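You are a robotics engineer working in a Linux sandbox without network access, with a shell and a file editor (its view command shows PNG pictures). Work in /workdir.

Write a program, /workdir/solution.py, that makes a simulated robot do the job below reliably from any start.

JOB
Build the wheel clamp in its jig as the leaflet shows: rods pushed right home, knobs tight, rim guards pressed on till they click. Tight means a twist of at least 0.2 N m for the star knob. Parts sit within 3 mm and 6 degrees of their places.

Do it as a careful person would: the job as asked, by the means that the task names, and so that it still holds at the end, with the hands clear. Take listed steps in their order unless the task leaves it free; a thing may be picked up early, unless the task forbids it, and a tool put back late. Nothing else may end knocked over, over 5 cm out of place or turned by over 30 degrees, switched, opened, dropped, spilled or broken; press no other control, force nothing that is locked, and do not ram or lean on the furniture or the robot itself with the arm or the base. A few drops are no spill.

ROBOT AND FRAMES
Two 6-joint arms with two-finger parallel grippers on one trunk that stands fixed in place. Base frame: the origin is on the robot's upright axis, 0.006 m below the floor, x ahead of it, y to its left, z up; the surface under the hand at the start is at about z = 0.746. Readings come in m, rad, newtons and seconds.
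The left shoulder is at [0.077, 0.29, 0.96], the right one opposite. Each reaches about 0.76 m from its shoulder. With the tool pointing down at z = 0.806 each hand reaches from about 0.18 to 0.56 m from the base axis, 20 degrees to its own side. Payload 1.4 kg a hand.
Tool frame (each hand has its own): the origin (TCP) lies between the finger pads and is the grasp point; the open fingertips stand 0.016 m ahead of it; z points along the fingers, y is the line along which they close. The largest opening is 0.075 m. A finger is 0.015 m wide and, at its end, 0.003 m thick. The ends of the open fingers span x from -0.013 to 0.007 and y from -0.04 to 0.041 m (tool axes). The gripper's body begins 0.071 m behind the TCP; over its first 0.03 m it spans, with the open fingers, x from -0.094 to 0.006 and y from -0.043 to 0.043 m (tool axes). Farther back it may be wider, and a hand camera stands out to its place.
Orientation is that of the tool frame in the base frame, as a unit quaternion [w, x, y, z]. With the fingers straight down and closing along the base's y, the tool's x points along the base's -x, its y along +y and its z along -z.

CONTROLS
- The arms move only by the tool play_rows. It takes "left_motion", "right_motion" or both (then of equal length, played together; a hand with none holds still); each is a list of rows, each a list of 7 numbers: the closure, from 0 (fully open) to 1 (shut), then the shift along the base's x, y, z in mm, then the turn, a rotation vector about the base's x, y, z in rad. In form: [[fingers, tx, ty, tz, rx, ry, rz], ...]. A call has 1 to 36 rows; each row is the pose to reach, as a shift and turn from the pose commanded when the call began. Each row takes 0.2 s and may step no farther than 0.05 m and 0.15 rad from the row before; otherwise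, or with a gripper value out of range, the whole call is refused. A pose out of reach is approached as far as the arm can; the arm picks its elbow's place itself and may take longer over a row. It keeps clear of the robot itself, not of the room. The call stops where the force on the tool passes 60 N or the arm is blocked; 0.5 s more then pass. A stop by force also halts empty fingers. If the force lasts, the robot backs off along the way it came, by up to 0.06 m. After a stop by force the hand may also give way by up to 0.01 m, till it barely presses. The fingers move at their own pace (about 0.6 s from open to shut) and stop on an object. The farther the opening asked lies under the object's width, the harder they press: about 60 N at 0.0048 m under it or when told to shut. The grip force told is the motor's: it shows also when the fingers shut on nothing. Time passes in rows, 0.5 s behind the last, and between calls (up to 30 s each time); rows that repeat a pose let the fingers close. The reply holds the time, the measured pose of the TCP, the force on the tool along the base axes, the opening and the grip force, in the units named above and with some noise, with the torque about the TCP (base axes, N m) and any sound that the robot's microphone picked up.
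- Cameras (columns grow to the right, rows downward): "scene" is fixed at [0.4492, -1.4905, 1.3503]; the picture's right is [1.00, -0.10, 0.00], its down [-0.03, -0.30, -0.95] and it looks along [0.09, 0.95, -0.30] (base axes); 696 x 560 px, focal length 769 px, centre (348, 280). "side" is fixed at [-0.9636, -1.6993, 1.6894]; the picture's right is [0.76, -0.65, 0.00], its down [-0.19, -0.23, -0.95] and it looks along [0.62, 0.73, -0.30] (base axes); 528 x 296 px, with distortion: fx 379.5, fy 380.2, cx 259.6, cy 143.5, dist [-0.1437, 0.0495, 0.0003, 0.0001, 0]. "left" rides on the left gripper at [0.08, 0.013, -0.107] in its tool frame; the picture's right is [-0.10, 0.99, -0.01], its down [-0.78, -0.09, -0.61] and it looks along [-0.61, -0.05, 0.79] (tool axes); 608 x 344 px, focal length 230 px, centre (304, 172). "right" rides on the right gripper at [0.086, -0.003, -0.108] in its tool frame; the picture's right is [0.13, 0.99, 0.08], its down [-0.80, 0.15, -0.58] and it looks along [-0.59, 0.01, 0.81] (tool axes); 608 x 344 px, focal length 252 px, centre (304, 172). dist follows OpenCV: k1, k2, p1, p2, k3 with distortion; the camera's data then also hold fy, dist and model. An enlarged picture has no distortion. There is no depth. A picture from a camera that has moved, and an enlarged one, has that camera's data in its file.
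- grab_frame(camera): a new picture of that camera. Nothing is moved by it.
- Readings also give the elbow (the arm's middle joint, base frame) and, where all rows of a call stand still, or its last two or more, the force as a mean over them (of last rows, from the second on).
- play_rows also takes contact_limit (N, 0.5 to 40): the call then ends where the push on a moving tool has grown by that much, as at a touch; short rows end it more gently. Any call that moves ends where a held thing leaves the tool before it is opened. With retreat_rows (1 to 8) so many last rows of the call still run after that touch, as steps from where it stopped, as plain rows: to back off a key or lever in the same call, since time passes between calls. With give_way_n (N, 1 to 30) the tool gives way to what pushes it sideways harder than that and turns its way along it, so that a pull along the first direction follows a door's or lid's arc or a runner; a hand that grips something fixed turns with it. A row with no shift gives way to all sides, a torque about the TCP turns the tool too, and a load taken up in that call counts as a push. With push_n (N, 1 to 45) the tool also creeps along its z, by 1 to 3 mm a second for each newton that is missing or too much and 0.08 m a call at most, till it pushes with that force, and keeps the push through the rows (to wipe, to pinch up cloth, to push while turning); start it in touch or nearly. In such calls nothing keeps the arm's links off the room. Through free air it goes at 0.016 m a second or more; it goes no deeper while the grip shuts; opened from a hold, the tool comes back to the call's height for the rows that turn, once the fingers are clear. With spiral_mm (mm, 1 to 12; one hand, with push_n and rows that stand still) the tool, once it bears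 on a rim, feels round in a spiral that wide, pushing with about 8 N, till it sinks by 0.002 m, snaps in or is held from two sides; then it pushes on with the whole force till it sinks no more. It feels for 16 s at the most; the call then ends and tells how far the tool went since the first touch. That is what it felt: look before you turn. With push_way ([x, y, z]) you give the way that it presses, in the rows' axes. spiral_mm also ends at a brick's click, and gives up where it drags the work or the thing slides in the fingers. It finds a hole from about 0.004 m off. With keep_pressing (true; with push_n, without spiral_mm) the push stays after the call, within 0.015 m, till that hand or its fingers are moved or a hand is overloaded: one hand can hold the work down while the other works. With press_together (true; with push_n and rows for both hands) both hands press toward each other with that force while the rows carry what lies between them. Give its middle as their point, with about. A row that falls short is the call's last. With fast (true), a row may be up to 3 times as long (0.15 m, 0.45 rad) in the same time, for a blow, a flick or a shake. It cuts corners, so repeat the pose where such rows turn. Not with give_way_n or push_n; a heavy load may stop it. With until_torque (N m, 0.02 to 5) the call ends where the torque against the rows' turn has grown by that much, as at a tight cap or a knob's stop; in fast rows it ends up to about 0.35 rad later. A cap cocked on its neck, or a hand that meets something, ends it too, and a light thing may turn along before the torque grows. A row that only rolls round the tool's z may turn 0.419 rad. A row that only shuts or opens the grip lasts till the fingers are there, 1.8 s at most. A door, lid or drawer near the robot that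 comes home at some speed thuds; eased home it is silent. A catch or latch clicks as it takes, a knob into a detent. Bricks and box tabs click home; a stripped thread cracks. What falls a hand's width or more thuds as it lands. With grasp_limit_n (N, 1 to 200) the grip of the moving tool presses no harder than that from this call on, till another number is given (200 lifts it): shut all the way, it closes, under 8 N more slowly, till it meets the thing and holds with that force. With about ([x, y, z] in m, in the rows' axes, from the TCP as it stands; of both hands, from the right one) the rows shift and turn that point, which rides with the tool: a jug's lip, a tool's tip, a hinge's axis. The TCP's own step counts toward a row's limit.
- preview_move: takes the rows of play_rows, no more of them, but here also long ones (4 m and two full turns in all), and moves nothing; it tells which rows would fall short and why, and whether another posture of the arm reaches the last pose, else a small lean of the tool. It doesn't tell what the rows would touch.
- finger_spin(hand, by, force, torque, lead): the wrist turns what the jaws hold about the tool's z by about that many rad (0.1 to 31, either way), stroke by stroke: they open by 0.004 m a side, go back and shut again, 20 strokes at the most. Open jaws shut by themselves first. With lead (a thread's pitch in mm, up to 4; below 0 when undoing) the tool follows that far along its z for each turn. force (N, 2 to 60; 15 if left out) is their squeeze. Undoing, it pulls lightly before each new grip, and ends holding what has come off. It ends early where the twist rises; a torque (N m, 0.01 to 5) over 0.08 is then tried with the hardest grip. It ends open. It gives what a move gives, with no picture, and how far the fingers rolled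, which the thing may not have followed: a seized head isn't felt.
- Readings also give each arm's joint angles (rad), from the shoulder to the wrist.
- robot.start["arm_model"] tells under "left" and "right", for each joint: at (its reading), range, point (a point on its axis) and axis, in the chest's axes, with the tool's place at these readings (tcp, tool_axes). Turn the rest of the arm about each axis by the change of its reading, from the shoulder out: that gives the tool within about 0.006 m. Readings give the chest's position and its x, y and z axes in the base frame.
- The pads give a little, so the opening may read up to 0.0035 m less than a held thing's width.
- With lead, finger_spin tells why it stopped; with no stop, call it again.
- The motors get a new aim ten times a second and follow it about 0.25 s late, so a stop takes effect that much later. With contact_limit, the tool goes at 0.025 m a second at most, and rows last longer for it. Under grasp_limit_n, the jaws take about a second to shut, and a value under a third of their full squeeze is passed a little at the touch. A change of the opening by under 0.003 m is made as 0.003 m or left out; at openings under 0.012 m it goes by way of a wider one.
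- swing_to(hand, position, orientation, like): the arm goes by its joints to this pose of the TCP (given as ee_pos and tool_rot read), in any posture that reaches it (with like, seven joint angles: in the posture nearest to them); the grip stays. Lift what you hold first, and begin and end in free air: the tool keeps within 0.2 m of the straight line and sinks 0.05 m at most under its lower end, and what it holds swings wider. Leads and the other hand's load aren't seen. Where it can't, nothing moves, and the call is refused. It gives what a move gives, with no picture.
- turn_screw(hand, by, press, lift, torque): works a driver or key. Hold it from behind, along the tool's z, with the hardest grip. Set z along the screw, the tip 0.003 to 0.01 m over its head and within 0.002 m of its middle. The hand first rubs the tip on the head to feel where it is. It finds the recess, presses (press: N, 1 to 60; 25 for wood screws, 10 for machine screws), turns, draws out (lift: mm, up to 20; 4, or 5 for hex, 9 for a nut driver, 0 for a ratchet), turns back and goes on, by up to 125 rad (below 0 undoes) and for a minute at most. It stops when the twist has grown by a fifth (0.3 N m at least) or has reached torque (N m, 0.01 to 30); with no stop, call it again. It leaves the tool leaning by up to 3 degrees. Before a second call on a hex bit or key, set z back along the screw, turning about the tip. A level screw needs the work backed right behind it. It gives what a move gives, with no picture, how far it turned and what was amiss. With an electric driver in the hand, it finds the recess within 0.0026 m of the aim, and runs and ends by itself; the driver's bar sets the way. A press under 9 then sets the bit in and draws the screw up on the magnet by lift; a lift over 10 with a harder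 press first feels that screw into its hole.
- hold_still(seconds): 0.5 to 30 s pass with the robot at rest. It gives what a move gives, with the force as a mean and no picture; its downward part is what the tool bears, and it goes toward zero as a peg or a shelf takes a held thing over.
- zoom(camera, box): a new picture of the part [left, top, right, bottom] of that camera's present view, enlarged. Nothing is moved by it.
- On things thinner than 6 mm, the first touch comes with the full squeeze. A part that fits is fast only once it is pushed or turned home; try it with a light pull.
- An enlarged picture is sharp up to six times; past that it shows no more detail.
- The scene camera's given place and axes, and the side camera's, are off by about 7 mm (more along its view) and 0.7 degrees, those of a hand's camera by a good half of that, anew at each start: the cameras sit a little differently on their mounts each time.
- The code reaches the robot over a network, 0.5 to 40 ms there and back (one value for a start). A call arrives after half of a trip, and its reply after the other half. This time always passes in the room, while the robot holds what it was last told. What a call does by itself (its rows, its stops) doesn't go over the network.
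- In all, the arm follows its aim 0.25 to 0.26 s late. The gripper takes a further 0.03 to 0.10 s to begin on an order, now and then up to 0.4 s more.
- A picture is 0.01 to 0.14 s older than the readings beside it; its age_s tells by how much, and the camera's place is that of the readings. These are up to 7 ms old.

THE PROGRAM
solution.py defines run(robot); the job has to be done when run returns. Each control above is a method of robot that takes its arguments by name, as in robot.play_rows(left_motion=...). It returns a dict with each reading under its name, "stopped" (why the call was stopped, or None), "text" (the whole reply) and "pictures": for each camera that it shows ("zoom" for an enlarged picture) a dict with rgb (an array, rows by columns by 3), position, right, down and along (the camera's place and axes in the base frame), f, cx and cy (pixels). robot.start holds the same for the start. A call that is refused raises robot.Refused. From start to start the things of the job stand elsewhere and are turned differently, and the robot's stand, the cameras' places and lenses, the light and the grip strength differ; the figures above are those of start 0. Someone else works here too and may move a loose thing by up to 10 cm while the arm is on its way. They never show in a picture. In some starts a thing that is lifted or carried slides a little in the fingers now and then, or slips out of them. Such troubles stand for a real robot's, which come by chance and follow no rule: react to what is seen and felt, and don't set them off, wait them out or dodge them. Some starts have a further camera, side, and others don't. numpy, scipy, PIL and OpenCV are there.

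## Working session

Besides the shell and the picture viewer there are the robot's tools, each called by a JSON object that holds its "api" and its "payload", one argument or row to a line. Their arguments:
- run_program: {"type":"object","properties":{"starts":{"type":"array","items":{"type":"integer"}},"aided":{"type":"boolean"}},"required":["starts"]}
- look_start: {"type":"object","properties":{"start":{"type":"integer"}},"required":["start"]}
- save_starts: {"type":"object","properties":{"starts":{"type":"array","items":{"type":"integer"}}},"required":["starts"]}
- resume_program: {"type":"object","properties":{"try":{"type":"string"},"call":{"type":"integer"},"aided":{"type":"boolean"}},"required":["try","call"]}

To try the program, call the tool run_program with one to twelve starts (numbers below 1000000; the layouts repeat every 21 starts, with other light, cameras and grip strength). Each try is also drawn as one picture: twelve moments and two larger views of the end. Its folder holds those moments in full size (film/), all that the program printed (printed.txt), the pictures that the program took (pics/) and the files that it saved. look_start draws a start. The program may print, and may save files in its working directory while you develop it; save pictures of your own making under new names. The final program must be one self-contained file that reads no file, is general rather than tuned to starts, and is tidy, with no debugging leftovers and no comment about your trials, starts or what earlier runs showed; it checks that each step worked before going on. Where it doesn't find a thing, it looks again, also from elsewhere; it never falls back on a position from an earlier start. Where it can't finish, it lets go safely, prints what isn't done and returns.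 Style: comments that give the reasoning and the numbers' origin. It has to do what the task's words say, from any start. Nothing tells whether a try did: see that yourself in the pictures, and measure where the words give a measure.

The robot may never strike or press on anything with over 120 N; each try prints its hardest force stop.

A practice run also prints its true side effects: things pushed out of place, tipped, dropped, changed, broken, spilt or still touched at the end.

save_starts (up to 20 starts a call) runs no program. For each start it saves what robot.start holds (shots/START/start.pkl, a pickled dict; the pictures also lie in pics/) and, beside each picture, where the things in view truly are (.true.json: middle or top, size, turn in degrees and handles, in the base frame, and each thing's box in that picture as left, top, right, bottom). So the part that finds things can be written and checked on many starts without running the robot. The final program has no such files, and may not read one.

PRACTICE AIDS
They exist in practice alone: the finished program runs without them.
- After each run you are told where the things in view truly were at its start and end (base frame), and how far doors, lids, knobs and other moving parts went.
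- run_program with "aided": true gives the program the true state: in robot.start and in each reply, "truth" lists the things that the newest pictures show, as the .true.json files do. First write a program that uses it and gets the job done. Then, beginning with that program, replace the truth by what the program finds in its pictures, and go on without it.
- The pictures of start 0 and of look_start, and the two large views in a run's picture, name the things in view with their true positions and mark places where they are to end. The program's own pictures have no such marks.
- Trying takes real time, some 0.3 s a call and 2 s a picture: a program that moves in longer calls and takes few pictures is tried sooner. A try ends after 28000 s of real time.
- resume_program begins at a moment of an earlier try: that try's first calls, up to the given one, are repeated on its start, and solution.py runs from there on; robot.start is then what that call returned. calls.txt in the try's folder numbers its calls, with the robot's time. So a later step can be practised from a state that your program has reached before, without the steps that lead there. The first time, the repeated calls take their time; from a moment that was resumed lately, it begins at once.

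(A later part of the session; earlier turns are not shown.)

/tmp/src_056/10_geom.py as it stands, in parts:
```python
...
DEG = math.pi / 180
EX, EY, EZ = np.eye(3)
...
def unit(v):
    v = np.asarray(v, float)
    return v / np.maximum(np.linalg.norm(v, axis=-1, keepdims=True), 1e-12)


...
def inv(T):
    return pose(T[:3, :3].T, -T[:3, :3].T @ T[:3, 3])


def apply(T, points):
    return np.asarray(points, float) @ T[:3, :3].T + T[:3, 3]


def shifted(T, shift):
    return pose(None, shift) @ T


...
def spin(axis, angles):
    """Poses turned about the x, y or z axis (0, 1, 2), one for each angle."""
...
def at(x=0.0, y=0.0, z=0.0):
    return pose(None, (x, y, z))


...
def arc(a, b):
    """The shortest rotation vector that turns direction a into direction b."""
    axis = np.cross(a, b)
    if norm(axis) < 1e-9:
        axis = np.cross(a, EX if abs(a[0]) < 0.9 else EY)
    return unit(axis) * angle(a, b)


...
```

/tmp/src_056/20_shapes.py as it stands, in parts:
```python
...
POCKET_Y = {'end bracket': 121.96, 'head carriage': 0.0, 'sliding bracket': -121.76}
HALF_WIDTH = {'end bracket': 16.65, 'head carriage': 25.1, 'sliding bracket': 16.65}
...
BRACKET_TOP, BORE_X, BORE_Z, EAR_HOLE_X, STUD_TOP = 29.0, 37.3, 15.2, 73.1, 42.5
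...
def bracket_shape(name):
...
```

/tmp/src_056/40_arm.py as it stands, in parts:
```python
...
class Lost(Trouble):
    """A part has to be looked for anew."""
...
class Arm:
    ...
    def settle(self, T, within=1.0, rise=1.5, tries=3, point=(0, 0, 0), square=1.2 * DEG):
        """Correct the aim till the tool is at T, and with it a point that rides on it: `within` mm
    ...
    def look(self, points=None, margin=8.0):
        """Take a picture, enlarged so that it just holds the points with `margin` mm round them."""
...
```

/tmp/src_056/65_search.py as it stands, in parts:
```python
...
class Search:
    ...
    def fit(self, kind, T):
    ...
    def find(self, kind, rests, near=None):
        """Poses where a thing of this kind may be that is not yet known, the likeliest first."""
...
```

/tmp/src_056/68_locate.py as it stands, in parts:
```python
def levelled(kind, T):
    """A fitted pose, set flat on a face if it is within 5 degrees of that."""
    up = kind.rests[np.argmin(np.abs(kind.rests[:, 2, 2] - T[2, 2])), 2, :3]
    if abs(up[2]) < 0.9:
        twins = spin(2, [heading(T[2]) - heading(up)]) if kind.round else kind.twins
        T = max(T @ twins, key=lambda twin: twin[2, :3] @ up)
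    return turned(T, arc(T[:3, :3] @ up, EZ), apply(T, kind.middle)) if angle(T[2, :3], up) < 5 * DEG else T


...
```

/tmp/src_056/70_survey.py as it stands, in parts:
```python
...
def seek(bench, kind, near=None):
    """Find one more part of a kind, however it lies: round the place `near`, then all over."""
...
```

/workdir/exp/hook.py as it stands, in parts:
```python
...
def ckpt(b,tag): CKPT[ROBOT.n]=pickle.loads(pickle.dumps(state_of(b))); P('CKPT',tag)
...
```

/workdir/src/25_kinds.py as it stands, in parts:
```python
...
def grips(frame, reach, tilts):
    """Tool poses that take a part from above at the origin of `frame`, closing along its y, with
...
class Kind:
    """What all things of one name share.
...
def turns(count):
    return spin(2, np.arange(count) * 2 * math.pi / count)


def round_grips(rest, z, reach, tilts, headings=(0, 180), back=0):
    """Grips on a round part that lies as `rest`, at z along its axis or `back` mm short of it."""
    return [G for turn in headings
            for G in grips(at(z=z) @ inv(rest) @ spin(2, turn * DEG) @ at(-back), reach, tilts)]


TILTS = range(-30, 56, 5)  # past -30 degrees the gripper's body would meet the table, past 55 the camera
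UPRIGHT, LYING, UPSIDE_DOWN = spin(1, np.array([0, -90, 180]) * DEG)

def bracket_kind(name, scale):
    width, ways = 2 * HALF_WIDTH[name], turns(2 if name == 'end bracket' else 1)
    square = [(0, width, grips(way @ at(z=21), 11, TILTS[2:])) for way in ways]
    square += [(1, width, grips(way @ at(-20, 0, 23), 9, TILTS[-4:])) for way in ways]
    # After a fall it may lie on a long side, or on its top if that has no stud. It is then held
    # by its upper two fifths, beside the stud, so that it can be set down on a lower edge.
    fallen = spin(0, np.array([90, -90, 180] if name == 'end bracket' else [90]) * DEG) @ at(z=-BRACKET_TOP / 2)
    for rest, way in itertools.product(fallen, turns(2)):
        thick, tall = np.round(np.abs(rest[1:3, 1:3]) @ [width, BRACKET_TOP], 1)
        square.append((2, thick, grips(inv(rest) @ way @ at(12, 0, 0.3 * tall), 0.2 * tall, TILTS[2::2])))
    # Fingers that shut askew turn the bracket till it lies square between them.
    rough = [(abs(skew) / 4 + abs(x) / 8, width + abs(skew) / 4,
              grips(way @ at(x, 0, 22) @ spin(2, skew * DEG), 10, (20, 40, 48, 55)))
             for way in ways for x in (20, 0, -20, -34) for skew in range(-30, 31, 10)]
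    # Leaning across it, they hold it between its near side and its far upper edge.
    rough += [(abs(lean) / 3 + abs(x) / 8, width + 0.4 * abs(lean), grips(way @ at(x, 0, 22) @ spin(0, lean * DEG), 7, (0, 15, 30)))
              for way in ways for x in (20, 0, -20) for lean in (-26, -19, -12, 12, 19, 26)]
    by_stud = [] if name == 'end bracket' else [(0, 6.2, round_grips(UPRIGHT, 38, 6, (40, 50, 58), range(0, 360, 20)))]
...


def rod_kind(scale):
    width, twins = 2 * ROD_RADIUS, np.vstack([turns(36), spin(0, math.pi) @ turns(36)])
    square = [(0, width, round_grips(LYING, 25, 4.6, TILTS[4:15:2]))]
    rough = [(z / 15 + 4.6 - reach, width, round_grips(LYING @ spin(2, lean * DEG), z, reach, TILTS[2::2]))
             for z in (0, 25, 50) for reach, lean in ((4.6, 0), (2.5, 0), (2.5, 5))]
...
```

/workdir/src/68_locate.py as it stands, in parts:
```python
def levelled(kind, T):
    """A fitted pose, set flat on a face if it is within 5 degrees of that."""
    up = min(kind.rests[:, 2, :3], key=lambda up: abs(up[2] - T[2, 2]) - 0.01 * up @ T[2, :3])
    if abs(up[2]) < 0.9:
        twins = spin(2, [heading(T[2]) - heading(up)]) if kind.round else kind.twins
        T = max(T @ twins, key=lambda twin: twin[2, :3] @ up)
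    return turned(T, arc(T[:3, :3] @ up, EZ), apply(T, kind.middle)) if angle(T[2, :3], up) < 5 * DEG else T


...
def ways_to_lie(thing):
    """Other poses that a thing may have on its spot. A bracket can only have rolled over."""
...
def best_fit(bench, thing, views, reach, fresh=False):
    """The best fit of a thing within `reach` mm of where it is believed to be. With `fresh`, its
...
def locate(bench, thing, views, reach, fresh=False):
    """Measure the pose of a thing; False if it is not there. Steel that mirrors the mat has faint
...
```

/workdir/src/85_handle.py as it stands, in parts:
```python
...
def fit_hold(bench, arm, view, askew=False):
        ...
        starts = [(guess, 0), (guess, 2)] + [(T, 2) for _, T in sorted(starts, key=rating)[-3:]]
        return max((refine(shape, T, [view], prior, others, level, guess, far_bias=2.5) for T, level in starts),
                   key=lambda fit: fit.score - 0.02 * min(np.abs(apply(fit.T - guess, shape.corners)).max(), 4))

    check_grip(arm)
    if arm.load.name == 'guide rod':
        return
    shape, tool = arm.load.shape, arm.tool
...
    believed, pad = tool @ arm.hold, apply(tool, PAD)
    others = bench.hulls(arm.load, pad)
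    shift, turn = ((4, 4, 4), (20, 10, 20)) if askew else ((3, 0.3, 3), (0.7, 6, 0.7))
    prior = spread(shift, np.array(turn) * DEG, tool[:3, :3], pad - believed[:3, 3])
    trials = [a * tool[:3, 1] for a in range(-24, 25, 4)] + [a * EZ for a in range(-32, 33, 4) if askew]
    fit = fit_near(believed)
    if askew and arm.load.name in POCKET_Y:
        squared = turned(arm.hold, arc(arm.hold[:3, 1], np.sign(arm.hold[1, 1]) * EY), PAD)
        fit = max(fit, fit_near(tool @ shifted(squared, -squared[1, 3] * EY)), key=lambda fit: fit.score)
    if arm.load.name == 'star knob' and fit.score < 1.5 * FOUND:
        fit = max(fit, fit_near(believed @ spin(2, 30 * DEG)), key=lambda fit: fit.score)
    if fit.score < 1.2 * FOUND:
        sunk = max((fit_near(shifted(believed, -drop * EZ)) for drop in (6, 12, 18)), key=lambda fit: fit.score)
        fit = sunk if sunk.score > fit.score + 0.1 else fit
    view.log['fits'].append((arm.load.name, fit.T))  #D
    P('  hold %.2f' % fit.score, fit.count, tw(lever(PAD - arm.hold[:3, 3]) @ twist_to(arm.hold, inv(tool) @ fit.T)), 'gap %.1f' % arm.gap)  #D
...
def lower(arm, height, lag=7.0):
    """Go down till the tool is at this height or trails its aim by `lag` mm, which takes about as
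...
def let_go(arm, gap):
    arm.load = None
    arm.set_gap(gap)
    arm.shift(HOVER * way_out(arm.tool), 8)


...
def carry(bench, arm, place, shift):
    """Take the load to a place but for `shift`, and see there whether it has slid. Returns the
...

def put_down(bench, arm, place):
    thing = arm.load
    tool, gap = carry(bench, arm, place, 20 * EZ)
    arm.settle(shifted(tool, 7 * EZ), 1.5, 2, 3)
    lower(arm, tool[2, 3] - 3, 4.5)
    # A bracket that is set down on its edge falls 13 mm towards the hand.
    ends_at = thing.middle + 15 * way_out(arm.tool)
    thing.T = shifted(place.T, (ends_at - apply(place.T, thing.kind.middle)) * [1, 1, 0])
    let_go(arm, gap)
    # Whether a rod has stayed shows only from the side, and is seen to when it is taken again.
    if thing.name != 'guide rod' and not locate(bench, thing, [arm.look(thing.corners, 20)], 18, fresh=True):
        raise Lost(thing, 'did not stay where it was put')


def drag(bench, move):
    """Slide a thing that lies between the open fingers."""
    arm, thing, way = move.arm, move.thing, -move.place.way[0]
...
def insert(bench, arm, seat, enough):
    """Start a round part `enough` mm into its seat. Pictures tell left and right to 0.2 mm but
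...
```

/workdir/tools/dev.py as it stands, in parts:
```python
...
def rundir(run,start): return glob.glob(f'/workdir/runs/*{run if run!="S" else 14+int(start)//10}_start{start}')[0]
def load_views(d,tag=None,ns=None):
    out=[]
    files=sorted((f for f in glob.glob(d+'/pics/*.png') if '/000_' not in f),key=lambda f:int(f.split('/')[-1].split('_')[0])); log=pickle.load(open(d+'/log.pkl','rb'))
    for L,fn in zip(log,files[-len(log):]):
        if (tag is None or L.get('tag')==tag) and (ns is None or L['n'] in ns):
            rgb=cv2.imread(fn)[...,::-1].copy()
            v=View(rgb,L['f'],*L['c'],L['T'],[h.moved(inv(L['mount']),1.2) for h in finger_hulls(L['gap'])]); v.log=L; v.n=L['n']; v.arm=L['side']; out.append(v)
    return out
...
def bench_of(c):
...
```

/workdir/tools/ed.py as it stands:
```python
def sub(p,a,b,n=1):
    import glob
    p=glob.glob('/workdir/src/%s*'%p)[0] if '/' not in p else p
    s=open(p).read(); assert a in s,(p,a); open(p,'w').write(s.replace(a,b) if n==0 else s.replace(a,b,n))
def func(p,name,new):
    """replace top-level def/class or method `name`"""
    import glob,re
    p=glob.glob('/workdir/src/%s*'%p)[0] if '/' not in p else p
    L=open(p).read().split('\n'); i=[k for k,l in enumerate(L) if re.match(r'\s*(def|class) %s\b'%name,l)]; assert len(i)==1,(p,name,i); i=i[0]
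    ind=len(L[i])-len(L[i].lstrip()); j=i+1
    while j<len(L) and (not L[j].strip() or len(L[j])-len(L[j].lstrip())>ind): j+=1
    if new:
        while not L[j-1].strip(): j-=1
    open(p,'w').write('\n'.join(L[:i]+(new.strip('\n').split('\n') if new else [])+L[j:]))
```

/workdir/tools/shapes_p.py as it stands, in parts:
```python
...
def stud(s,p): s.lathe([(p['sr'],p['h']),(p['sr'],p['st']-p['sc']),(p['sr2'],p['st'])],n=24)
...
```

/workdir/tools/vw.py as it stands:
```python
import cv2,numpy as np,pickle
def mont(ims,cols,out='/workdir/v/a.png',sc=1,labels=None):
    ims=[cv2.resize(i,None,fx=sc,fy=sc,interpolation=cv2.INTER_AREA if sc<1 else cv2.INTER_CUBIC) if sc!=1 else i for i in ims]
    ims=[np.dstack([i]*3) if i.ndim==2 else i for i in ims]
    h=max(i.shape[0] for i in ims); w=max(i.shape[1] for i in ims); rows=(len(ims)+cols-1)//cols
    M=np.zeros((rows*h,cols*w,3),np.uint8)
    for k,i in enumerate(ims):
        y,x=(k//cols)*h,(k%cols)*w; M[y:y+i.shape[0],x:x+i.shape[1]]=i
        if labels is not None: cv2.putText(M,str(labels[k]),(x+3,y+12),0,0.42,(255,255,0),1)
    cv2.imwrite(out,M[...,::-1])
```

{"api": "run_program", "payload": {
  "starts": [0,4,7],
  "aided": true
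}}

```text
start 0: the program ran to its end; ended at 362 s after 193 calls; force stops 0; side effects: none; picture: runs/057_start0/film.png
truly, at the start (base frame, m): end bracket middle [0.624, 0.329, 0.761], turned 100.0 degrees; head carriage middle [0.361, 0.375, 0.767], turned -129.0 degrees; sliding bracket middle [0.468, 0.47, 0.767], turned 1.0 degrees; guide rod middle [0.321, 0.015, 0.752], turned -178.0 degrees; guide rod middle [0.424, 0.062, 0.752], turned -175.0 degrees; clamp claw middle [0.492, -0.306, 0.776], turned -147.0 degrees; clamp claw middle [0.569, -0.329, 0.776], turned 156.0 degrees; clamp claw middle [0.707, -0.271, 0.776], turned 81.0 degrees; clamp claw middle [0.638, -0.112, 0.776], turned 62.0 degrees; star knob middle [0.568, -0.154, 0.76], turned -154.0 degrees; star knob middle [0.721, -0.175, 0.76], turned -150.0 degrees; rim guard middle [0.479, -0.156, 0.755], turned 150.0 degrees; rim guard middle [0.325, -0.253, 0.755], turned -50.0 degrees; rim guard middle [0.422, -0.455, 0.755], turned 158.0 degrees; rim guard middle [0.407, -0.4, 0.762], turned 31.0 degrees
truly, at the end (base frame, m): end bracket middle [0.658, 0.347, 0.764], turned -173.0 degrees; head carriage middle [0.361, 0.375, 0.767], turned -129.0 degrees; sliding bracket middle [0.468, 0.47, 0.767], turned 1.0 degrees; guide rod middle [0.321, 0.015, 0.752], turned -178.0 degrees; guide rod middle [0.424, 0.062, 0.752], turned -175.0 degrees; clamp claw middle [0.492, -0.306, 0.776], turned -147.0 degrees; clamp claw middle [0.569, -0.329, 0.776], turned 156.0 degrees; clamp claw middle [0.707, -0.271, 0.776], turned 81.0 degrees; clamp claw middle [0.638, -0.112, 0.776], turned 62.0 degrees; star knob middle [0.568, -0.154, 0.76], turned -154.0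 degrees; star knob middle [0.721, -0.175, 0.76], turned -150.0 degrees; rim guard middle [0.479, -0.156, 0.755], turned 150.0 degrees; rim guard middle [0.325, -0.253, 0.755], turned -50.0 degrees; rim guard middle [0.422, -0.455, 0.755], turned 158.0 degrees; rim guard middle [0.407, -0.4, 0.762], turned 31.0 degrees; leaflet middle [0.869, 0.093, 0.878], turned -88.0 degrees

start 4: the program ran to its end; ended at 580 s after 365 calls; force stops 0; side effects: none; picture: runs/057_start4/film.png
truly, at the start (base frame, m): end bracket middle [0.589, 0.362, 0.765], turned 127.0 degrees; head carriage middle [0.345, 0.383, 0.772], turned -112.0 degrees; sliding bracket middle [0.49, 0.254, 0.772], turned -75.0 degrees; guide rod middle [0.34, -0.002, 0.77], turned -174.0 degrees; guide rod middle [0.389, 0.002, 0.77], turned -174.0 degrees; clamp claw middle [0.504, -0.222, 0.782], turned 77.0 degrees; clamp claw middle [0.506, 0.088, 0.79], turned -122.0 degrees; clamp claw middle [0.324, -0.207, 0.782], turned -36.0 degrees; clamp claw middle [0.606, -0.345, 0.782], turned -101.0 degrees; star knob middle [0.624, -0.193, 0.765], turned 124.0 degrees; star knob middle [0.383, -0.467, 0.773], turned -78.0 degrees; rim guard middle [0.372, -0.212, 0.759], turned 107.0 degrees; rim guard middle [0.332, -0.316, 0.759], turned -109.0 degrees; rim guard middle [0.385, -0.333, 0.767], turned 92.0 degrees; rim guard middle [0.679, -0.294, 0.759], turned 105.0 degrees
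truly, at the end (base frame, m): end bracket middle [0.518, 0.148, 0.798], turned -85.0 degrees; head carriage middle [0.53, 0.021, 0.805], turned -85.0 degrees; sliding bracket middle [0.543, -0.105, 0.805], turned -84.0 degrees; guide rod middle [0.34, -0.002, 0.77], turned -174.0 degrees; guide rod middle [0.389, 0.002, 0.77], turned -174.0 degrees; clamp claw middle [0.504, -0.222, 0.782], turned 77.0 degrees; clamp claw middle [0.506, 0.088, 0.79], turned -122.0 degrees; clamp claw middle [0.324, -0.207, 0.782], turned -36.0 degrees; clamp claw middle [0.606, -0.345, 0.782], turned -101.0 degrees; star knob middle [0.624, -0.193, 0.765], turned 124.0 degrees; star knob middle [0.383, -0.467, 0.773], turned -78.0 degrees; rim guard middle [0.372, -0.212, 0.759], turned 107.0 degrees; rim guard middle [0.332, -0.316, 0.759], turned -109.0 degrees; rim guard middle [0.385, -0.333, 0.767], turned 92.0 degrees; rim guard middle [0.679, -0.294, 0.759], turned 105.0 degrees; leaflet middle [0.827, 0.01, 0.882], turned -97.0 degrees

start 7: the program ran to its end; ended at 624 s after 394 calls; force stops 0; side effects: none; picture: runs/057_start7/film.png
truly, at the start (base frame, m): end bracket middle [0.582, 0.305, 0.746], turned -35.0 degrees; head carriage middle [0.273, 0.255, 0.753], turned -16.0 degrees; sliding bracket middle [0.413, 0.311, 0.753], turned -124.0 degrees; guide rod middle [0.296, -0.057, 0.751], turned -176.0 degrees; guide rod middle [0.378, -0.088, 0.737], turned -177.0 degrees; clamp claw middle [0.518, -0.403, 0.763], turned 116.0 degrees; clamp claw middle [0.483, -0.468, 0.763], turned 171.0 degrees; clamp claw middle [0.625, -0.152, 0.763], turned 33.0 degrees; clamp claw middle [0.254, -0.19, 0.763], turned -53.0 degrees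; star knob middle [0.546, -0.24, 0.746], turned 65.0 degrees; star knob middle [0.602, -0.294, 0.746], turned -46.0 degrees; rim guard middle [0.265, -0.276, 0.74], turned 158.0 degrees; rim guard middle [0.314, -0.281, 0.74], turned -94.0 degrees; rim guard middle [0.34, -0.479, 0.75], turned -99.0 degrees; rim guard middle [0.421, -0.552, 0.74], turned 39.0 degrees
truly, at the end (base frame, m): end bracket middle [0.478, 0.086, 0.779], turned 94.0 degrees; head carriage middle [0.486, -0.039, 0.786], turned -86.0 degrees; sliding bracket middle [0.495, -0.166, 0.786], turned -86.0 degrees; guide rod middle [0.296, -0.057, 0.751], turned -176.0 degrees; guide rod middle [0.378, -0.088, 0.737], turned -177.0 degrees; clamp claw middle [0.518, -0.403, 0.763], turned 116.0 degrees; clamp claw middle [0.483, -0.468, 0.763], turned 171.0 degrees; clamp claw middle [0.625, -0.152, 0.763], turned 33.0 degrees; clamp claw middle [0.254, -0.19, 0.763], turned -53.0 degrees; star knob middle [0.546, -0.24, 0.746], turned 65.0 degrees; star knob middle [0.602, -0.294, 0.746], turned -46.0 degrees; rim guard middle [0.265, -0.276, 0.74], turned 158.0 degrees; rim guard middle [0.314, -0.281, 0.74], turned -94.0 degrees; rim guard middle [0.34, -0.479, 0.75], turned -99.0 degrees; rim guard middle [0.421, -0.552, 0.74], turned 39.0 degrees; leaflet middle [0.821, -0.025, 0.863], turned -86.0 degrees
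```

```bash
cd /workdir && sed -n '/CKPT stock/,$p' runs/057_start0/printed.txt | grep -v "^$" | cut -c1-170; for s in 4 7; do echo == $s; sed -n '/CKPT stock/,$p' runs/057_start$s/printed.txt | grep -v "^$\|lower\|host\|miss\|hold" | cut -c1-140; done
```

```text
[136 254s] CKPT stock
[136 254s] TIP OVER end bracket 2 14.746094303828986
[136 254s] move end bracket [624. 333. 759.] left 14.7 40 67 to [674. 351. 764.]
[139 265s]   locate end bracket 0.61 285 [-0.21  0.13  0.49 -0.    0.    0.53] dz 0.5 [-0.2  4.1 -1.3]
[142 268s]   locate end bracket 0.56 299 [-0.59  0.83  0.04 -0.   -0.    0.14] dz 0.5 [-0.8  5.  -1.2]
[145 270s]   locate end bracket 0.52 293 [-0.55  1.07  0.05  0.   -0.    0.08] dz 0.6 [-1.4  6.  -1.2]
[150 276s]   hold 0.51 230 [-0.54 -0.09 -0.36 -0.04  0.37  0.01] gap 33.2
[152 282s]   hold 0.62 230 [-0.1   0.08  0.25 -0.17 -0.02 -0.01] gap 33.2
[153 284s]     lower above 10.0 behind -10.1 [-3.  -0.5 -0.2] [-4.77  1.51]
[154 285s]     lower above 4.3 behind -5.8 [-2.6  0.   0.6] [-2.37  1.61]
[155 286s]     lower above 3.6 behind -2.2 [-3.1 -1.3  1.3] [-0.37  0.81]
[156 287s]     lower above 2.9 behind 0.7 [-3.3 -1.4  2.4] [1.13 0.61]
[157 288s]     lower above 2.6 behind 3.3 [-2.2 -0.2  1.6] [2.33 0.11]
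[158 289s]     lower above 2.1 behind 5.4 [-2.3 -0.7  4.2] [ 3.03 -0.19]
[161 292s]   locate end bracket 0.56 305 [ 1.19 -3.36  1.81  0.    0.   -1.54] dz 1.8 [-0.   7.4  0.5]
[161 292s] NOW [  0.    -1.     0.   764.04]
[169 312s]   locate end bracket 0.57 312 [-3.18 -0.49  1.09 -0.77  1.02 -0.18] dz -0.1 [-0.4  5.5 -1.3]
[169 312s] TROUBLE the end bracket lies where no grip serves
[169 312s] CKPT trouble
Trying again: the end bracket lies where no grip serves
[177 328s]   locate end bracket 0.56 312 [-3.4   0.01  2.06 -0.96  1.42 -0.53] dz 0.8 [-0.5  6.4 -0.5]
[177 328s] TROUBLE the end bracket lies where no grip serves
[177 328s] CKPT trouble
Trying again: the end bracket lies where no grip serves
[185 346s]   locate end bracket 0.60 318 [-2.78  0.68  1.23 -0.64  1.18 -0.  ] dz 0.7 [-0.5  6.1 -0.5]
[185 346s] TROUBLE the end bracket lies where no grip serves
[185 346s] CKPT trouble
Trying again: the end bracket lies where no grip serves
[193 362s]   locate end bracket 0.58 319 [-2.22 -0.49  2.71 -0.65  1.02 -0.77] dz 1.5 [0.5 6.5 0.2]
[193 362s] TROUBLE the end bracket lies where no grip serves
[193 362s] CKPT trouble
Traceback (most recent call last):
  File "solution.py", line 3121, in run
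    try: body(ROBOT)
         ~~~~^^^^^^^
  File "solution.py", line 3176, in run
    persist(4,build_in,b,seat)
    ~~~~~~~^^^^^^^^^^^^^^^^^^^
  File "solution.py", line 3062, in persist
    return step(bench, *arguments)
  File "solution.py", line 3041, in build_in
    arm = bring(bench, seat)
  File "solution.py", line 2609, in bring
    move = plan(bench, [thing for thing in bench.things if thing.loose and thing.name == seat.name], seat)
  File "solution.py", line 2380, in plan
    raise Lost(things[0], 'lies where no grip serves')
<run_path>.Lost: the end bracket lies where no grip serves
[193 362s] end; cpu 54
== 4
[143 286s] CKPT stock
[143 286s] TIP OVER end bracket 1 14.277246569446858
[143 286s] move end bracket [587. 360. 764.] left 14.3 40 67 to [611. 345. 766.]
[146 295s]   locate end bracket 0.59 286 [-1.29  1.5   0.36 -0.   -0.   -0.15] dz 0.4 [-3.5 -0.2 -1.1]
[149 298s]   locate end bracket 0.60 285 [-0.43  0.79 -0.46  0.   -0.    0.07] dz -0.1 [-3.9  0.6 -1.5]
[151 300s]   locate end bracket 0.50 285 [-0.1   1.37  0.24  0.    0.    0.18] dz 0.1 [-4.   2.  -1.3]
[165 319s]   locate end bracket 0.49 330 [ 11.75 -10.45   0.69   0.    -0.     7.75] dz 0.7 [-1.9  1.2 -1.1]
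[165 319s] NOW [ -0.     1.     0.   765.81]
[173 335s]   locate end bracket 0.56 340 [-2.17  0.11  0.47 -0.33  0.53 -0.44] dz 0.2 [-3.  -0.2 -1.6]
[173 335s] move end bracket [611. 354. 767.] left 16.6 20 62 to [551. 420. 748.]
[175 340s]   locate end bracket 0.69 324 [ 0.33 -6.04  4.67  0.   -0.   -0.55] dz 4.7 [-2.4 -6.1  2.9]
[179 344s]   locate end bracket 0.57 329 [ 1.85  0.35 -0.44  0.   -0.    0.17] dz 4.2 [-0.6 -5.8  2.4]
[183 347s]   locate end bracket 0.63 339 [-0.33  0.92 -1.52 -0.    0.    0.16] dz 2.7 [-1.  -4.9  0.9]
[200 370s]   locate end bracket 0.67 361 [11.53 -4.31  1.23 -0.   -0.   -0.79] dz 1.2 [-2.4  1.2 -0.2]
[200 370s] move end bracket [557. 420. 764.] left 3.6 5 5 to end bracket
[203 381s]   locate end bracket 0.67 293 [ 2.32 -4.31  2.61  0.    0.   -0.37] dz 2.6 [-0.  -3.1  1.2]
[206 384s]   locate end bracket 0.66 295 [-1.42  2.33 -0.31 -0.    0.    0.12] dz 2.3 [-1.5 -0.8  0.9]
[210 388s]   locate end bracket 0.64 284 [-0.7   1.73  0.1  -0.    0.    0.17] dz 2.4 [-2.2  1.   1. ]
[235 411s] seated 0.63 [ 0.07  0.2   1.26  0.41  1.23 -0.55] [-2.1  1.  -1.3]
[235 411s] CKPT end bracket
[235 411s] TIP OVER head carriage 1 inf
[235 411s] NOW [ -0.     0.     1.   748.41]
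[243 428s]   locate head carriage 0.69 389 [-1.67 -0.12  1.88 -0.44 -0.23  0.22] dz 2.1 [-5.6  0.8  0.7]
[243 428s] move head carriage [340. 384. 771.] left 4.5 20 20 to head carriage
[245 431s]   locate head carriage 0.54 387 [ 0.28  0.75  2.52  0.    0.   -0.13] dz 2.5 [-5.   1.6  1.1]
[248 434s]   locate head carriage 0.49 392 [ 0.1  -0.21 -1.5  -0.   -0.    0.12] dz 1.0 [-4.9  1.4 -0.4]
[250 436s]   locate head carriage 0.41 393 [ 0.8   0.03  0.2  -0.    0.    0.07] dz 1.2 [-4.1  1.4 -0.2]
[279 462s] seated 0.55 [-0.82  0.33  0.77  0.12  0.55 -0.3 ] [-1.7 -0.3 -1.2]
[279 462s] CKPT head carriage
[279 462s] TIP OVER sliding bracket 1 10.721192131827054
[279 462s] move sliding bracket [488. 254. 771.] left 10.7 5 60 to [467. 286. 766.]
[281 471s]   locate sliding bracket 0.66 339 [-0.91 -1.16  1.06 -0.   -0.    0.14] dz 1.1 [-3.  -1.2 -0.3]
[284 474s]   locate sliding bracket 0.64 335 [ 0.32  0.04  0.1   0.    0.   -0.03] dz 1.2 [-2.7 -1.1 -0.2]
[286 476s]   locate sliding bracket 0.63 313 [-0.34 -0.14 -0.5   0.    0.    0.05] dz 0.7 [-3.  -1.3 -0.7]
[300 493s]   locate sliding bracket 0.62 343 [-1.27  0.29  0.39 -0.   -0.   -2.44] dz 0.4 [-3.4  0.4 -0.8]
[300 493s] NOW [ -0.     1.     0.   765.81]
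[308 510s]   locate sliding bracket 0.57 351 [-0.43  1.53  2.08  0.56  0.71 -0.02] dz 1.6 [-3.9  1.5  0.5]
[308 510s] move sliding bracket [442. 309. 766.] left 19.9 0 60 to [430. 380. 748.]
[310 514s]   locate sliding bracket 0.65 321 [-2.5  -2.73  4.86 -0.    0.    0.16] dz 4.9 [-5.6 -1.2  3.7]
[313 517s]   locate sliding bracket 0.61 336 [ 0.84 -1.11 -1.12 -0.   -0.   -0.24] dz 3.7 [-4.7 -2.3  2.5]
[316 520s]   locate sliding bracket 0.62 323 [-0.11  0.12 -0.72 -0.   -0.    0.01] dz 3.0 [-4.8 -2.2  1.8]
[331 542s]   locate sliding bracket 0.69 361 [ 3.36  1.02  2.08  0.   -0.   -0.99] dz 2.1 [-3.4 -0.2  0.7]
[331 542s] move sliding bracket [426. 374. 771.] left 9.3 45 45 to sliding bracket
[333 548s]   locate sliding bracket 0.48 338 [ 0.49  1.25  0.64 -0.   -0.    0.08] dz 0.6 [-2.9  1.  -0.7]
[335 550s]   locate sliding bracket 0.55 308 [-0.88  0.47 -0.26 -0.    0.   -0.03] dz 0.4 [-3.7  1.5 -1. ]
[337 552s]   locate sliding bracket 0.43 328 [ 0.58 -0.13  1.34  0.    0.    0.19] dz 1.7 [-3.2  1.4  0.3]
[365 580s] seated 0.56 [ 1.52  1.11  1.89 -1.03  1.11 -0.25] [-2.4 -1.  -1.2]
[365 580s] CKPT sliding bracket
[365 580s] end; cpu 80
== 7
[136 262s] CKPT stock
[136 262s] TIP OVER end bracket 2 14.276655859380577
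[136 262s] move end bracket [582. 302. 746.] left 14.3 40 67 to [621. 305. 751.]
[139 272s]   locate end bracket 0.55 294 [-0.27 -1.09 -0.31  0.   -0.   -0.3 ] dz -0.3 [-0.3 -4.  -0.3]
[142 276s]   locate end bracket 0.53 309 [-0.02  0.29  0.81 -0.   -0.    0.1 ] dz 0.5 [-0.3 -3.8  0.5]
[144 277s]   locate end bracket 0.52 300 [-0.08  0.24 -1.15  0.    0.    0.05] dz -0.6 [-0.4 -3.5 -0.7]
[162 302s]   locate end bracket 0.53 299 [ 11.48 -10.26   0.59   0.    -0.     4.3 ] dz 0.6 [-2.2 -0.2  0.2]
[162 302s] NOW [  0.  -1.   0. 751.]
[170 318s]   locate end bracket 0.57 267 [ -11.1    29.47    7.84 -177.94  -26.13   -0.4 ] dz 3.7 [-2.7 -2.7  3.3]
[170 318s] move end bracket [625. 312. 750.] left 18.9 30 64 to [570. 371. 731.]
[172 323s]   locate end bracket 0.61 281 [-3.54  2.17  1.18  0.   -0.    0.22] dz 1.2 [-3.2 -0.5  0.8]
[176 327s]   locate end bracket 0.45 249 [ 0.05  1.06 -0.15 -0.   -0.   -0.07] dz 1.0 [-3.1  0.5  0.6]
[179 330s]   locate end bracket 0.36 246 [ 0.86  0.01 -0.6   0.   -0.   -0.06] dz 0.4 [-2.3  0.5  0. ]
[194 348s]   locate end bracket 0.48 321 [   7.51  -15.14   31.95 -179.8    -8.59   -0.  ] dz 1.6 [ -4.5 -15.4 -10.5]
[194 348s] move end bracket [569. 363. 746.] left 26.1 20 62 to [459. 435. 751.]
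[196 366s]   locate end bracket 0.65 250 [-2.03 -1.78  0.82  0.    0.   -0.4 ] dz 0.8 [ -6.6 -17.2 -11.2]
[199 369s]   locate end bracket 0.54 280 [ 1.33 -1.49 -0.81 -0.    0.   -0.08] dz 0.0 [ -5.2 -18.7 -12. ]
[201 371s]   locate end bracket 0.54 261 [-0.05  0.17 -0.16  0.    0.    0.  ] dz -0.2 [ -5.3 -18.5 -12.2]
[221 394s]   locate end bracket 0.54 275 [  3.87 -10.74  -2.77  -0.    -0.     1.43] dz -2.8 [-1.8 -0.2 -3.2]
[221 394s] move end bracket [462. 414. 750.] left 14.5 0 60 to [539. 350. 731.]
[224 405s]   locate end bracket 0.57 258 [-0.46  0.19  1.95  0.   -0.   -0.59] dz 2.0 [-2.4 -0.   1.6]
[227 408s]   locate end bracket 0.55 266 [ 0.58 -1.99 -2.17 -0.   -0.   -0.12] dz -0.2 [-1.9 -2.  -0.6]
[230 411s]   locate end bracket 0.56 262 [ 0.89 -0.4  -0.32 -0.    0.    0.  ] dz -0.5 [-1.  -2.4 -0.9]
[249 435s]   locate end bracket 0.54 285 [ 9.84  1.12  1.83  0.   -0.    0.58] dz 1.8 [ 2.3 -1.6  1.8]
[249 435s] move end bracket [545. 351. 746.] left 3.6 0 0 to end bracket
[252 446s]   locate end bracket 0.61 298 [ 1.34  3.94  0.95  0.   -0.   -0.52] dz 1.0 [3.6 2.3 0.9]
[256 450s]   locate end bracket 0.58 306 [ 0.07 -0.31 -0.11 -0.   -0.    0.03] dz 0.8 [3.7 2.  0.8]
[259 452s]   locate end bracket 0.60 298 [ 0.17 -1.18 -0.22  0.   -0.   -0.05] dz 0.6 [3.9 0.8 0.6]
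[280 475s] seated 0.56 [ 1.1  -0.75  0.3  -1.32  0.47  0.26] [0.1 1.2 0.2]
[280 475s] CKPT end bracket
[280 475s] TIP OVER head carriage 1 inf
[280 475s] NOW [ -0.    -0.     1.   730.78]
[288 493s]   locate head carriage 0.60 400 [-1.47 -0.09  1.2  -0.12 -0.11 -0.05] dz 2.2 [-1.9 -1.3  2.2]
[288 493s] move head carriage [271. 254. 753.] left 4.4 20 20 to head carriage
[290 498s]   locate head carriage 0.48 394 [ 1.49 -1.89  1.22 -0.   -0.   -0.02] dz 1.2 [-0.1 -3.3  1.3]
[293 501s]   locate head carriage 0.40 394 [-0.27 -0.02  0.09  0.    0.   -0.19] dz 1.3 [-0.4 -3.4  1.3]
[295 502s]   locate head carriage 0.46 394 [-0.31 -0.89  0.23 -0.   -0.    0.31] dz 1.5 [-0.7 -4.3  1.6]
[324 529s] seated 0.51 [-0.77  0.18  0.7   0.11 -0.04 -0.12] [ 0.8 -2.6  0.3]
[324 529s] CKPT head carriage
[324 529s] TIP OVER sliding bracket 1 10.674923003758682
[324 529s] move sliding bracket [412. 308. 753.] left 10.7 5 60 to [427. 295. 748.]
[327 539s]   locate sliding bracket 0.19 344 [13.55 -3.83  2.86 -0.   -0.   -0.29] dz 2.9 [-35.5  23.3   2.9]
[327 539s] TROUBLE tip the sliding bracket is gone from its place
[329 542s] NOW [ -0.    -0.     1.   730.78]
[337 556s]   locate sliding bracket 0.66 352 [-1.35 -0.85  1.33 -0.26  0.04  0.15] dz -0.3 [-0.1 -2.7 -0.2]
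[337 556s] move sliding bracket [461. 278. 753.] left 10.0 0 0 to [410. 220. 731.]
[339 560s]   locate sliding bracket 0.68 342 [ 0.26  0.22  0.28  0.   -0.   -0.25] dz 0.3 [ 0.1 -2.5  0.3]
[342 562s]   locate sliding bracket 0.70 339 [0.06 1.1  0.39 0.   0.   0.07] dz 0.7 [ 0.2 -1.4  0.7]
[345 565s]   locate sliding bracket 0.67 336 [-0.13  0.3   0.15  0.   -0.    0.04] dz 0.8 [ 0.  -1.1  0.9]
[360 584s]   locate sliding bracket 0.69 338 [ 1.02  0.16  1.83 -0.   -0.   -0.11] dz 1.8 [-0.4 -3.1  1.9]
[360 584s] move sliding bracket [410. 218. 753.] right 6.9 40 40 to sliding bracket
[363 594s]   locate sliding bracket 0.50 333 [ 2.08  0.21  0.26  0.   -0.    0.01] dz 0.3 [ 2.5 -2.1  0.3]
[365 596s]   locate sliding bracket 0.57 307 [ 0.57 -1.14  0.27 -0.    0.   -0.04] dz 0.5 [ 3.1 -3.2  0.6]
[368 599s]   locate sliding bracket 0.52 327 [-0.49 -0.06 -0.15  0.   -0.    0.06] dz 0.4 [ 2.6 -3.3  0.4]
[394 624s] seated 0.48 [ 0.26 -0.07  0.52  0.07  0.53 -0.2 ] [ 0.4 -2.8  0.3]
[394 624s] CKPT sliding bracket
[394 624s] end; cpu 92
```

```bash
cd /workdir && tools/show 057 7 162,170,172,179 2 0.9; cat > /tmp/d.py <<'E'
import sys; sys.path.insert(0,'/workdir/tools')
import dev; from dev import *
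dev.P=lambda *a:None; dev.terr=lambda t:0
for s,ns in ((7,(162,170,172,176,221,224)),(4,(165,173,175,300,308,310)),(0,(161,169,177))):
    d=rundir('057',s); C=pickle.load(open(d+'/ckpt.pkl','rb')); b=bench_of(C[min(C)])
    for v in load_views(d,ns=ns):
        name,T=v.log['fits'][-1]; t=[t for t in b.things if t.name==name][0]; t.T=T; out=[best_fit(b,t,[v],18).score]
        for W in ways_to_lie(t): t.T=W; out.append(best_fit(b,t,[v],18).score)
        print(s,v.n,name,np.round(out,2),unit(v.eye-t.middle)@T[:3,:3])
E
python3 /tmp/d.py
```

```text
7 162 end bracket [0.53 0.23 0.38 0.25] [-0.93 -0.08  0.36]
7 170 end bracket [0.56 0.35 0.54 0.35] [ 0.62 -0.78 -0.09]
7 172 end bracket [0.61 0.62 0.49 0.58] [ 0.72 -0.69 -0.05]
7 176 end bracket [0.45 0.4  0.44 0.36] [ 0.81 -0.58 -0.06]
7 221 end bracket [0.54 0.42 0.44 0.34] [ 0.69 -0.32 -0.65]
7 224 end bracket [0.58 0.52 0.48 0.63] [ 0.4  -0.92 -0.04]
4 165 end bracket [0.49 0.27 0.4  0.33] [0.84 0.14 0.52]
4 173 end bracket [0.58 0.64 0.54 0.57] [ 0.62  0.78 -0.02]
4 175 end bracket [0.69 0.63 0.55 0.54] [0.57 0.82 0.05]
4 300 sliding bracket [0.62 0.59 0.41] [0.42 0.42 0.81]
4 308 sliding bracket [0.57 0.45 0.36] [0.31 0.88 0.35]
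4 310 sliding bracket [0.66 0.55 0.46] [0.34 0.94 0.  ]
0 161 end bracket [0.56 0.24 0.35 0.22] [ 0.92 -0.22  0.32]
0 169 end bracket [0.57 0.29 0.38 0.42] [ 0.07 -0.76  0.65]
0 177 end bracket [0.56 0.29 0.38 0.43] [-0.11 -0.76  0.64]
```

View /workdir/v/a.png

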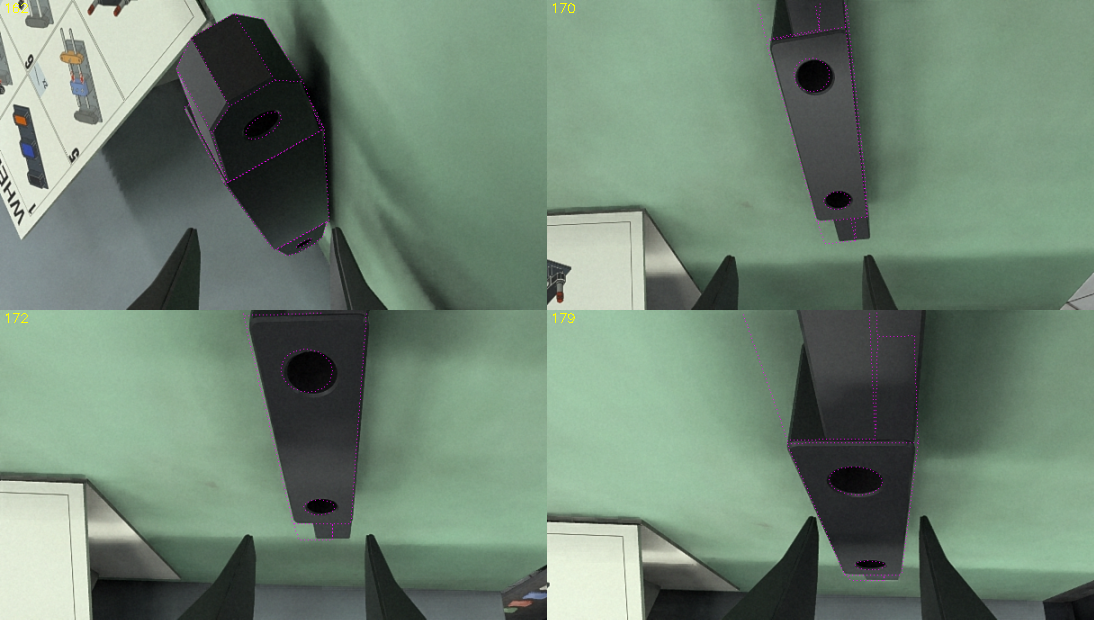

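```bash
cd /workdir && python3 - <<'E'
import sys; sys.path.insert(0,'tools')
from ed import *
func('25_','bracket_kind','''
def bracket_kind(name, scale):
    width, ways = 2 * HALF_WIDTH[name], turns(2 if name == 'end bracket' else 1)
    square = [(0, width, grips(way @ at(z=21), 11, TILTS[2:])) for way in ways]
    square += [(1, width, grips(way @ at(-20, 0, 23), 9, TILTS[-4:])) for way in ways]
    # Fingers that shut askew turn the bracket till it lies square between them.
    rough = [(abs(skew) / 4 + abs(x) / 8, width + abs(skew) / 4,
              grips(way @ at(x, 0, 22) @ spin(2, skew * DEG), 10, (20, 40, 48, 55)))
             for way in ways for x in (20, 0, -20, -34) for skew in range(-30, 31, 10)]
    # Leaning across it, they hold it between its near side and its far upper edge.
    rough += [(abs(lean) / 3 + abs(x) / 8, width + 0.4 * abs(lean), grips(way @ at(x, 0, 22) @ spin(0, lean * DEG), 7, (0, 15, 30)))
              for way in ways for x in (20, 0, -20) for lean in (-26, -19, -12, 12, 19, 26)]
    # After a fall it may lie on a long side, or on its top if that has no stud. It is then held by
    # its upper two fifths at most: that clears the stud, and it can be set down on a lower edge.
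    fallen = spin(0, np.array([90, -90, 180] if name == 'end bracket' else [90]) * DEG) @ at(z=-BRACKET_TOP / 2)
    for rest, way in itertools.product(fallen, turns(2)):
        thick, tall = np.round(np.abs(rest[1:3, 1:3]) @ [width, BRACKET_TOP], 1)
        frame = inv(rest) @ way @ at(z=0.3 * tall)
        square.append((2, thick, grips(frame @ at(12), 0.2 * tall, TILTS[2::2])))
        rough += [(abs(skew) / 4 + abs(x) / 8, thick + abs(skew) / 4,
                   grips(frame @ at(x) @ spin(2, skew * DEG), 0.15 * tall, (20, 40, 48, 55)))
                  for x in (12, -20, -34) for skew in range(-30, 31, 10)]
    by_stud = [] if name == 'end bracket' else [(0, 6.2, round_grips(UPRIGHT, 38, 6, (40, 50, 58), range(0, 360, 20)))]
    return Kind(name, bracket_shape(name), scale, turns(3 - len(ways)), [UPRIGHT, *fallen], square, rough, by_stud)
''')
sub('85_','''    askew = askew or arm.load.name in POCKET_Y and 0.5 < abs(arm.hold[1, 1]) < math.cos(4 * DEG)
''','''    across = max(arm.hold[:3, 1:3].T, key=lambda axis: abs(axis[1]))  # of a bracket, from pad to pad
    askew = askew or arm.load.name in POCKET_Y and abs(across[1]) < math.cos(4 * DEG)
''')
sub('85_','arc(arm.hold[:3, 1], np.sign(arm.hold[1, 1]) * EY)','arc(across, np.sign(across[1]) * EY)')
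E
cat > /tmp/d.py <<'E'
import sys; sys.path.insert(0,'/workdir/tools')
from dev import *
R={}
for d in sorted(glob.glob('/workdir/runs/049_*')+glob.glob('/workdir/runs/05[12]_*')+glob.glob('/workdir/runs/045_*')):
    n0=min(pickle.load(open(d+'/ckpt.pkl','rb')))
    for L in pickle.load(open(d+'/log.pkl','rb')):
        if L['n']<=n0 and L['fits'] and L['fits'][-1][0] in POCKET_Y:
            n,T=L['fits'][-1]; R.setdefault(n,[]).append(np.abs(unit(L['T'][:3,3]-T[:3,3])@T[:3,:3]))
for k,r in R.items(): print(k,np.percentile(r,[0,25,50,75,100],axis=0).T)
E
python3 /tmp/d.py; sed -n 110,161p src/50_bench.py
```

```text
sliding bracket [[0.04 0.19 0.36 0.54 0.74]
 [0.   0.11 0.19 0.33 0.71]
 [0.63 0.8  0.92 0.93 0.99]]
head carriage [[0.01 0.04 0.12 0.19 0.56]
 [0.02 0.1  0.13 0.26 0.35]
 [0.82 0.93 0.99 0.99 0.99]]
end bracket [[0.02 0.25 0.4  0.46 0.68]
 [0.46 0.67 0.73 0.79 0.9 ]
 [0.43 0.48 0.58 0.59 0.61]]

    def travel(self, arm, T):
        arm.follow(self.route(arm, T))
        # The aim is only reckoned from the rows, so it drifts. In free air and without a load
        # the lag averages to nothing, so a part of it is put down to that drift each time.
        if not arm.load or arm.lag > 12:
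            arm.aim = nudged(arm.aim, 0.4 * twist_to(arm.aim, arm.reading))

    def park(self, arm):
        """Hold a hand high over its own side of the bench, out of the other one's way."""
        outward = math.copysign(25 * DEG, arm.base[1, 3])
        T = arm.base @ spin(2, outward) @ at(260, 0, 0) @ facing(0, 15 * DEG)
        if norm(twist_to(arm.tool, T)[:3]) > 30:
            self.travel(arm, T)

    def viewpoints(self, arm, point, distances, slopes, rolls=(0,)):
        """Reachable, free tool poses that show a point in the camera's free sight, along lines
        `slopes` degrees from the upright. Returns them with their joint readings."""
        grid = np.array(list(itertools.product(distances, slopes, range(-180, 180, 15), rolls)), float)
        slope, towards, roll = grid[:, 1:].T * DEG
        tools = facing(towards, slope) @ spin(2, roll)
        tools[:, :3, 3] = point - grid[:, :1] * tools[:, :3, 2]
        tools = tools @ spin(1, SIGHT) @ at(*-arm.mount[:3, 3])
        q, slack = arm.joints(tools)
        good = (slack > 0.1) & (tools[:, 0, 3] > 170) & (np.abs(q[:, 0]) < 1.3) & (self.apart(arm, q) > 30)
        good[good] = self.leeway(arm, tools[good]) > 20
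        return tools[good], q[good]

    def vantage(self, arm, thing, marks, dislike):
        """The best tool pose from which the camera sees these points of a thing, and its cost."""
        middle = marks.mean(0)
        tools, q = self.viewpoints(arm, middle, (220, 280, 340, 400), (10, 25, 40, 55, 65), (-75, 0, 75))
        eyes = (tools @ arm.mount)[:, :3, 3]
        costs = (np.linalg.norm(eyes - middle, axis=1) / 150 + np.abs(q[:, 4:]).sum(1) + dislike(unit(eyes - middle))
                 + np.linalg.norm(tools[:, :3, 3] - arm.tool[:3, 3], axis=1) / 500 + self.mishap_costs(tools))
        hulls = self.hulls(thing, middle) + self.other(arm).hulls()
        best = (math.inf, None)
        for k in np.argsort(costs):
            if costs[k] < best[0]:
                best = min(best, (costs[k] + 8 * hidden(eyes[k], marks, hulls).mean(), tools[k]), key=rating)
        return best

    def face(self, thing, marks, dislike, arms=None):
        """Bring whichever camera does it best into sight of these points, and return its arm.
        `dislike` gives a cost for each direction from the points to the camera."""
        cost, T, arm = min(((*self.vantage(arm, thing, marks, dislike), arm) for arm in arms or self.arms), key=rating)
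        if T is None:
            raise Trouble('no camera can get near enough')
        if not arms:
            self.park(self.other(arm))
        self.travel(arm, T)
        return arm
```

```bash
cd /workdir && cp /tmp/src_056/68_locate.py src/68_locate.py && python3 - <<'E'
import sys; sys.path.insert(0,'tools')
from ed import *
sub('68_','''    up = kind.rests[np.argmin(np.abs(kind.rests[:, 2, 2] - T[2, 2])), 2, :3]''','''    up = min(kind.rests[:, 2, :3], key=lambda up: abs(up[2] - T[2, 2]) - 0.01 * up @ T[2, :3])''')
func('85_','put_down','''
def put_down(bench, arm, place):
    thing = arm.load
    tool, gap = carry(bench, arm, place, 20 * EZ)
    arm.settle(shifted(tool, 7 * EZ), 1.5, 2, 3)
    lower(arm, tool[2, 3] - 3, 4.5)
    thing.T = shifted(place.T, (thing.middle - apply(place.T, thing.kind.middle)) * [1, 1, 0])
    let_go(arm, gap)
    if thing.name in POCKET_Y and any(place.leans):
        # Onto which face a bracket has tipped shows only in pictures from several sides.
        bench.things.remove(thing)
        return seek(bench, thing.kind, thing.middle)
    # Whether a rod has stayed shows only from the side, and is seen to when it is taken again.
    if thing.name != 'guide rod' and not locate(bench, thing, [arm.look(thing.corners, 20)], 18, fresh=True):
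        raise Lost(thing, 'did not stay where it was put')
''')
E
cat > /tmp/d.py <<'E'
import sys; sys.path.insert(0,'/workdir/tools')
import dev; from dev import *
def test(run,s,name,ns):
    d=rundir(run,s); C=pickle.load(open(d+'/ckpt.pkl','rb')); b=bench_of(C[max(k for k in C if k<ns[0])])
    V=load_views(d,ns=ns)
    for v in V: v.arm=b.arms[v.arm=='left']
    near=V[-1].log['fits'][-1][1][:3,3]; V=V[:-1]
    b.things=[t for t in b.things if t.name!=name]; S=Search(b,V); k=b.kinds[name]
    out=[]
    for r in k.rests:
        t=next(S.find(k,[r],near),None); out.append((t.merit,S.fit(k,t.T).score) if t else (0,0))
    t=next(S.find(k,k.rests,near)); print(s,name,len(V),np.round(out,2).tolist(),t.T[2,:3])
for s,name,n in ((0,'end',169),(0,'end',177),(0,'end',185),(4,'end',173),(7,'end',170),(4,'head',243),(7,'head',288),(4,'sliding',308),(7,'sliding',337)):
    test('057',s,[k for k in POCKET_Y if k.startswith(name)][0],range(n-7,n+1))
E
python3 /tmp/d.py
```

```text
0 end bracket 3 [[0.88, 0.24], [1.16, 0.44], [1.21, 0.5], [0.98, 0.31]] [ 0.01 -1.   -0.02]
0 end bracket 3 [[0.85, 0.25], [1.11, 0.41], [1.14, 0.45], [0.99, 0.32]] [ 0.02 -1.   -0.02]
0 end bracket 3 [[0.89, 0.24], [1.27, 0.5], [1.3, 0.57], [0.98, 0.31]] [ 0.01 -1.   -0.02]
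4 end bracket 3 [[0.84, 0.3], [1.3, 0.51], [1.25, 0.5], [0.94, 0.29]] [-0.01  1.    0.  ]
7 end bracket 3 [[0.83, 0.26], [1.19, 0.45], [1.29, 0.52], [0.97, 0.29]] [ 0. -1. -0.]
4 head carriage 3 [[1.43, 0.6], [0.8, 0.22]] [ 0.01 -0.01  1.  ]
7 head carriage 3 [[1.36, 0.56], [0.76, 0.18]] [0. 0. 1.]
4 sliding bracket 3 [[0.92, 0.25], [1.26, 0.46]] [-0.    1.   -0.02]
7 sliding bracket 3 [[1.39, 0.55], [0.89, 0.24]] [ 0. -0.  1.]
```

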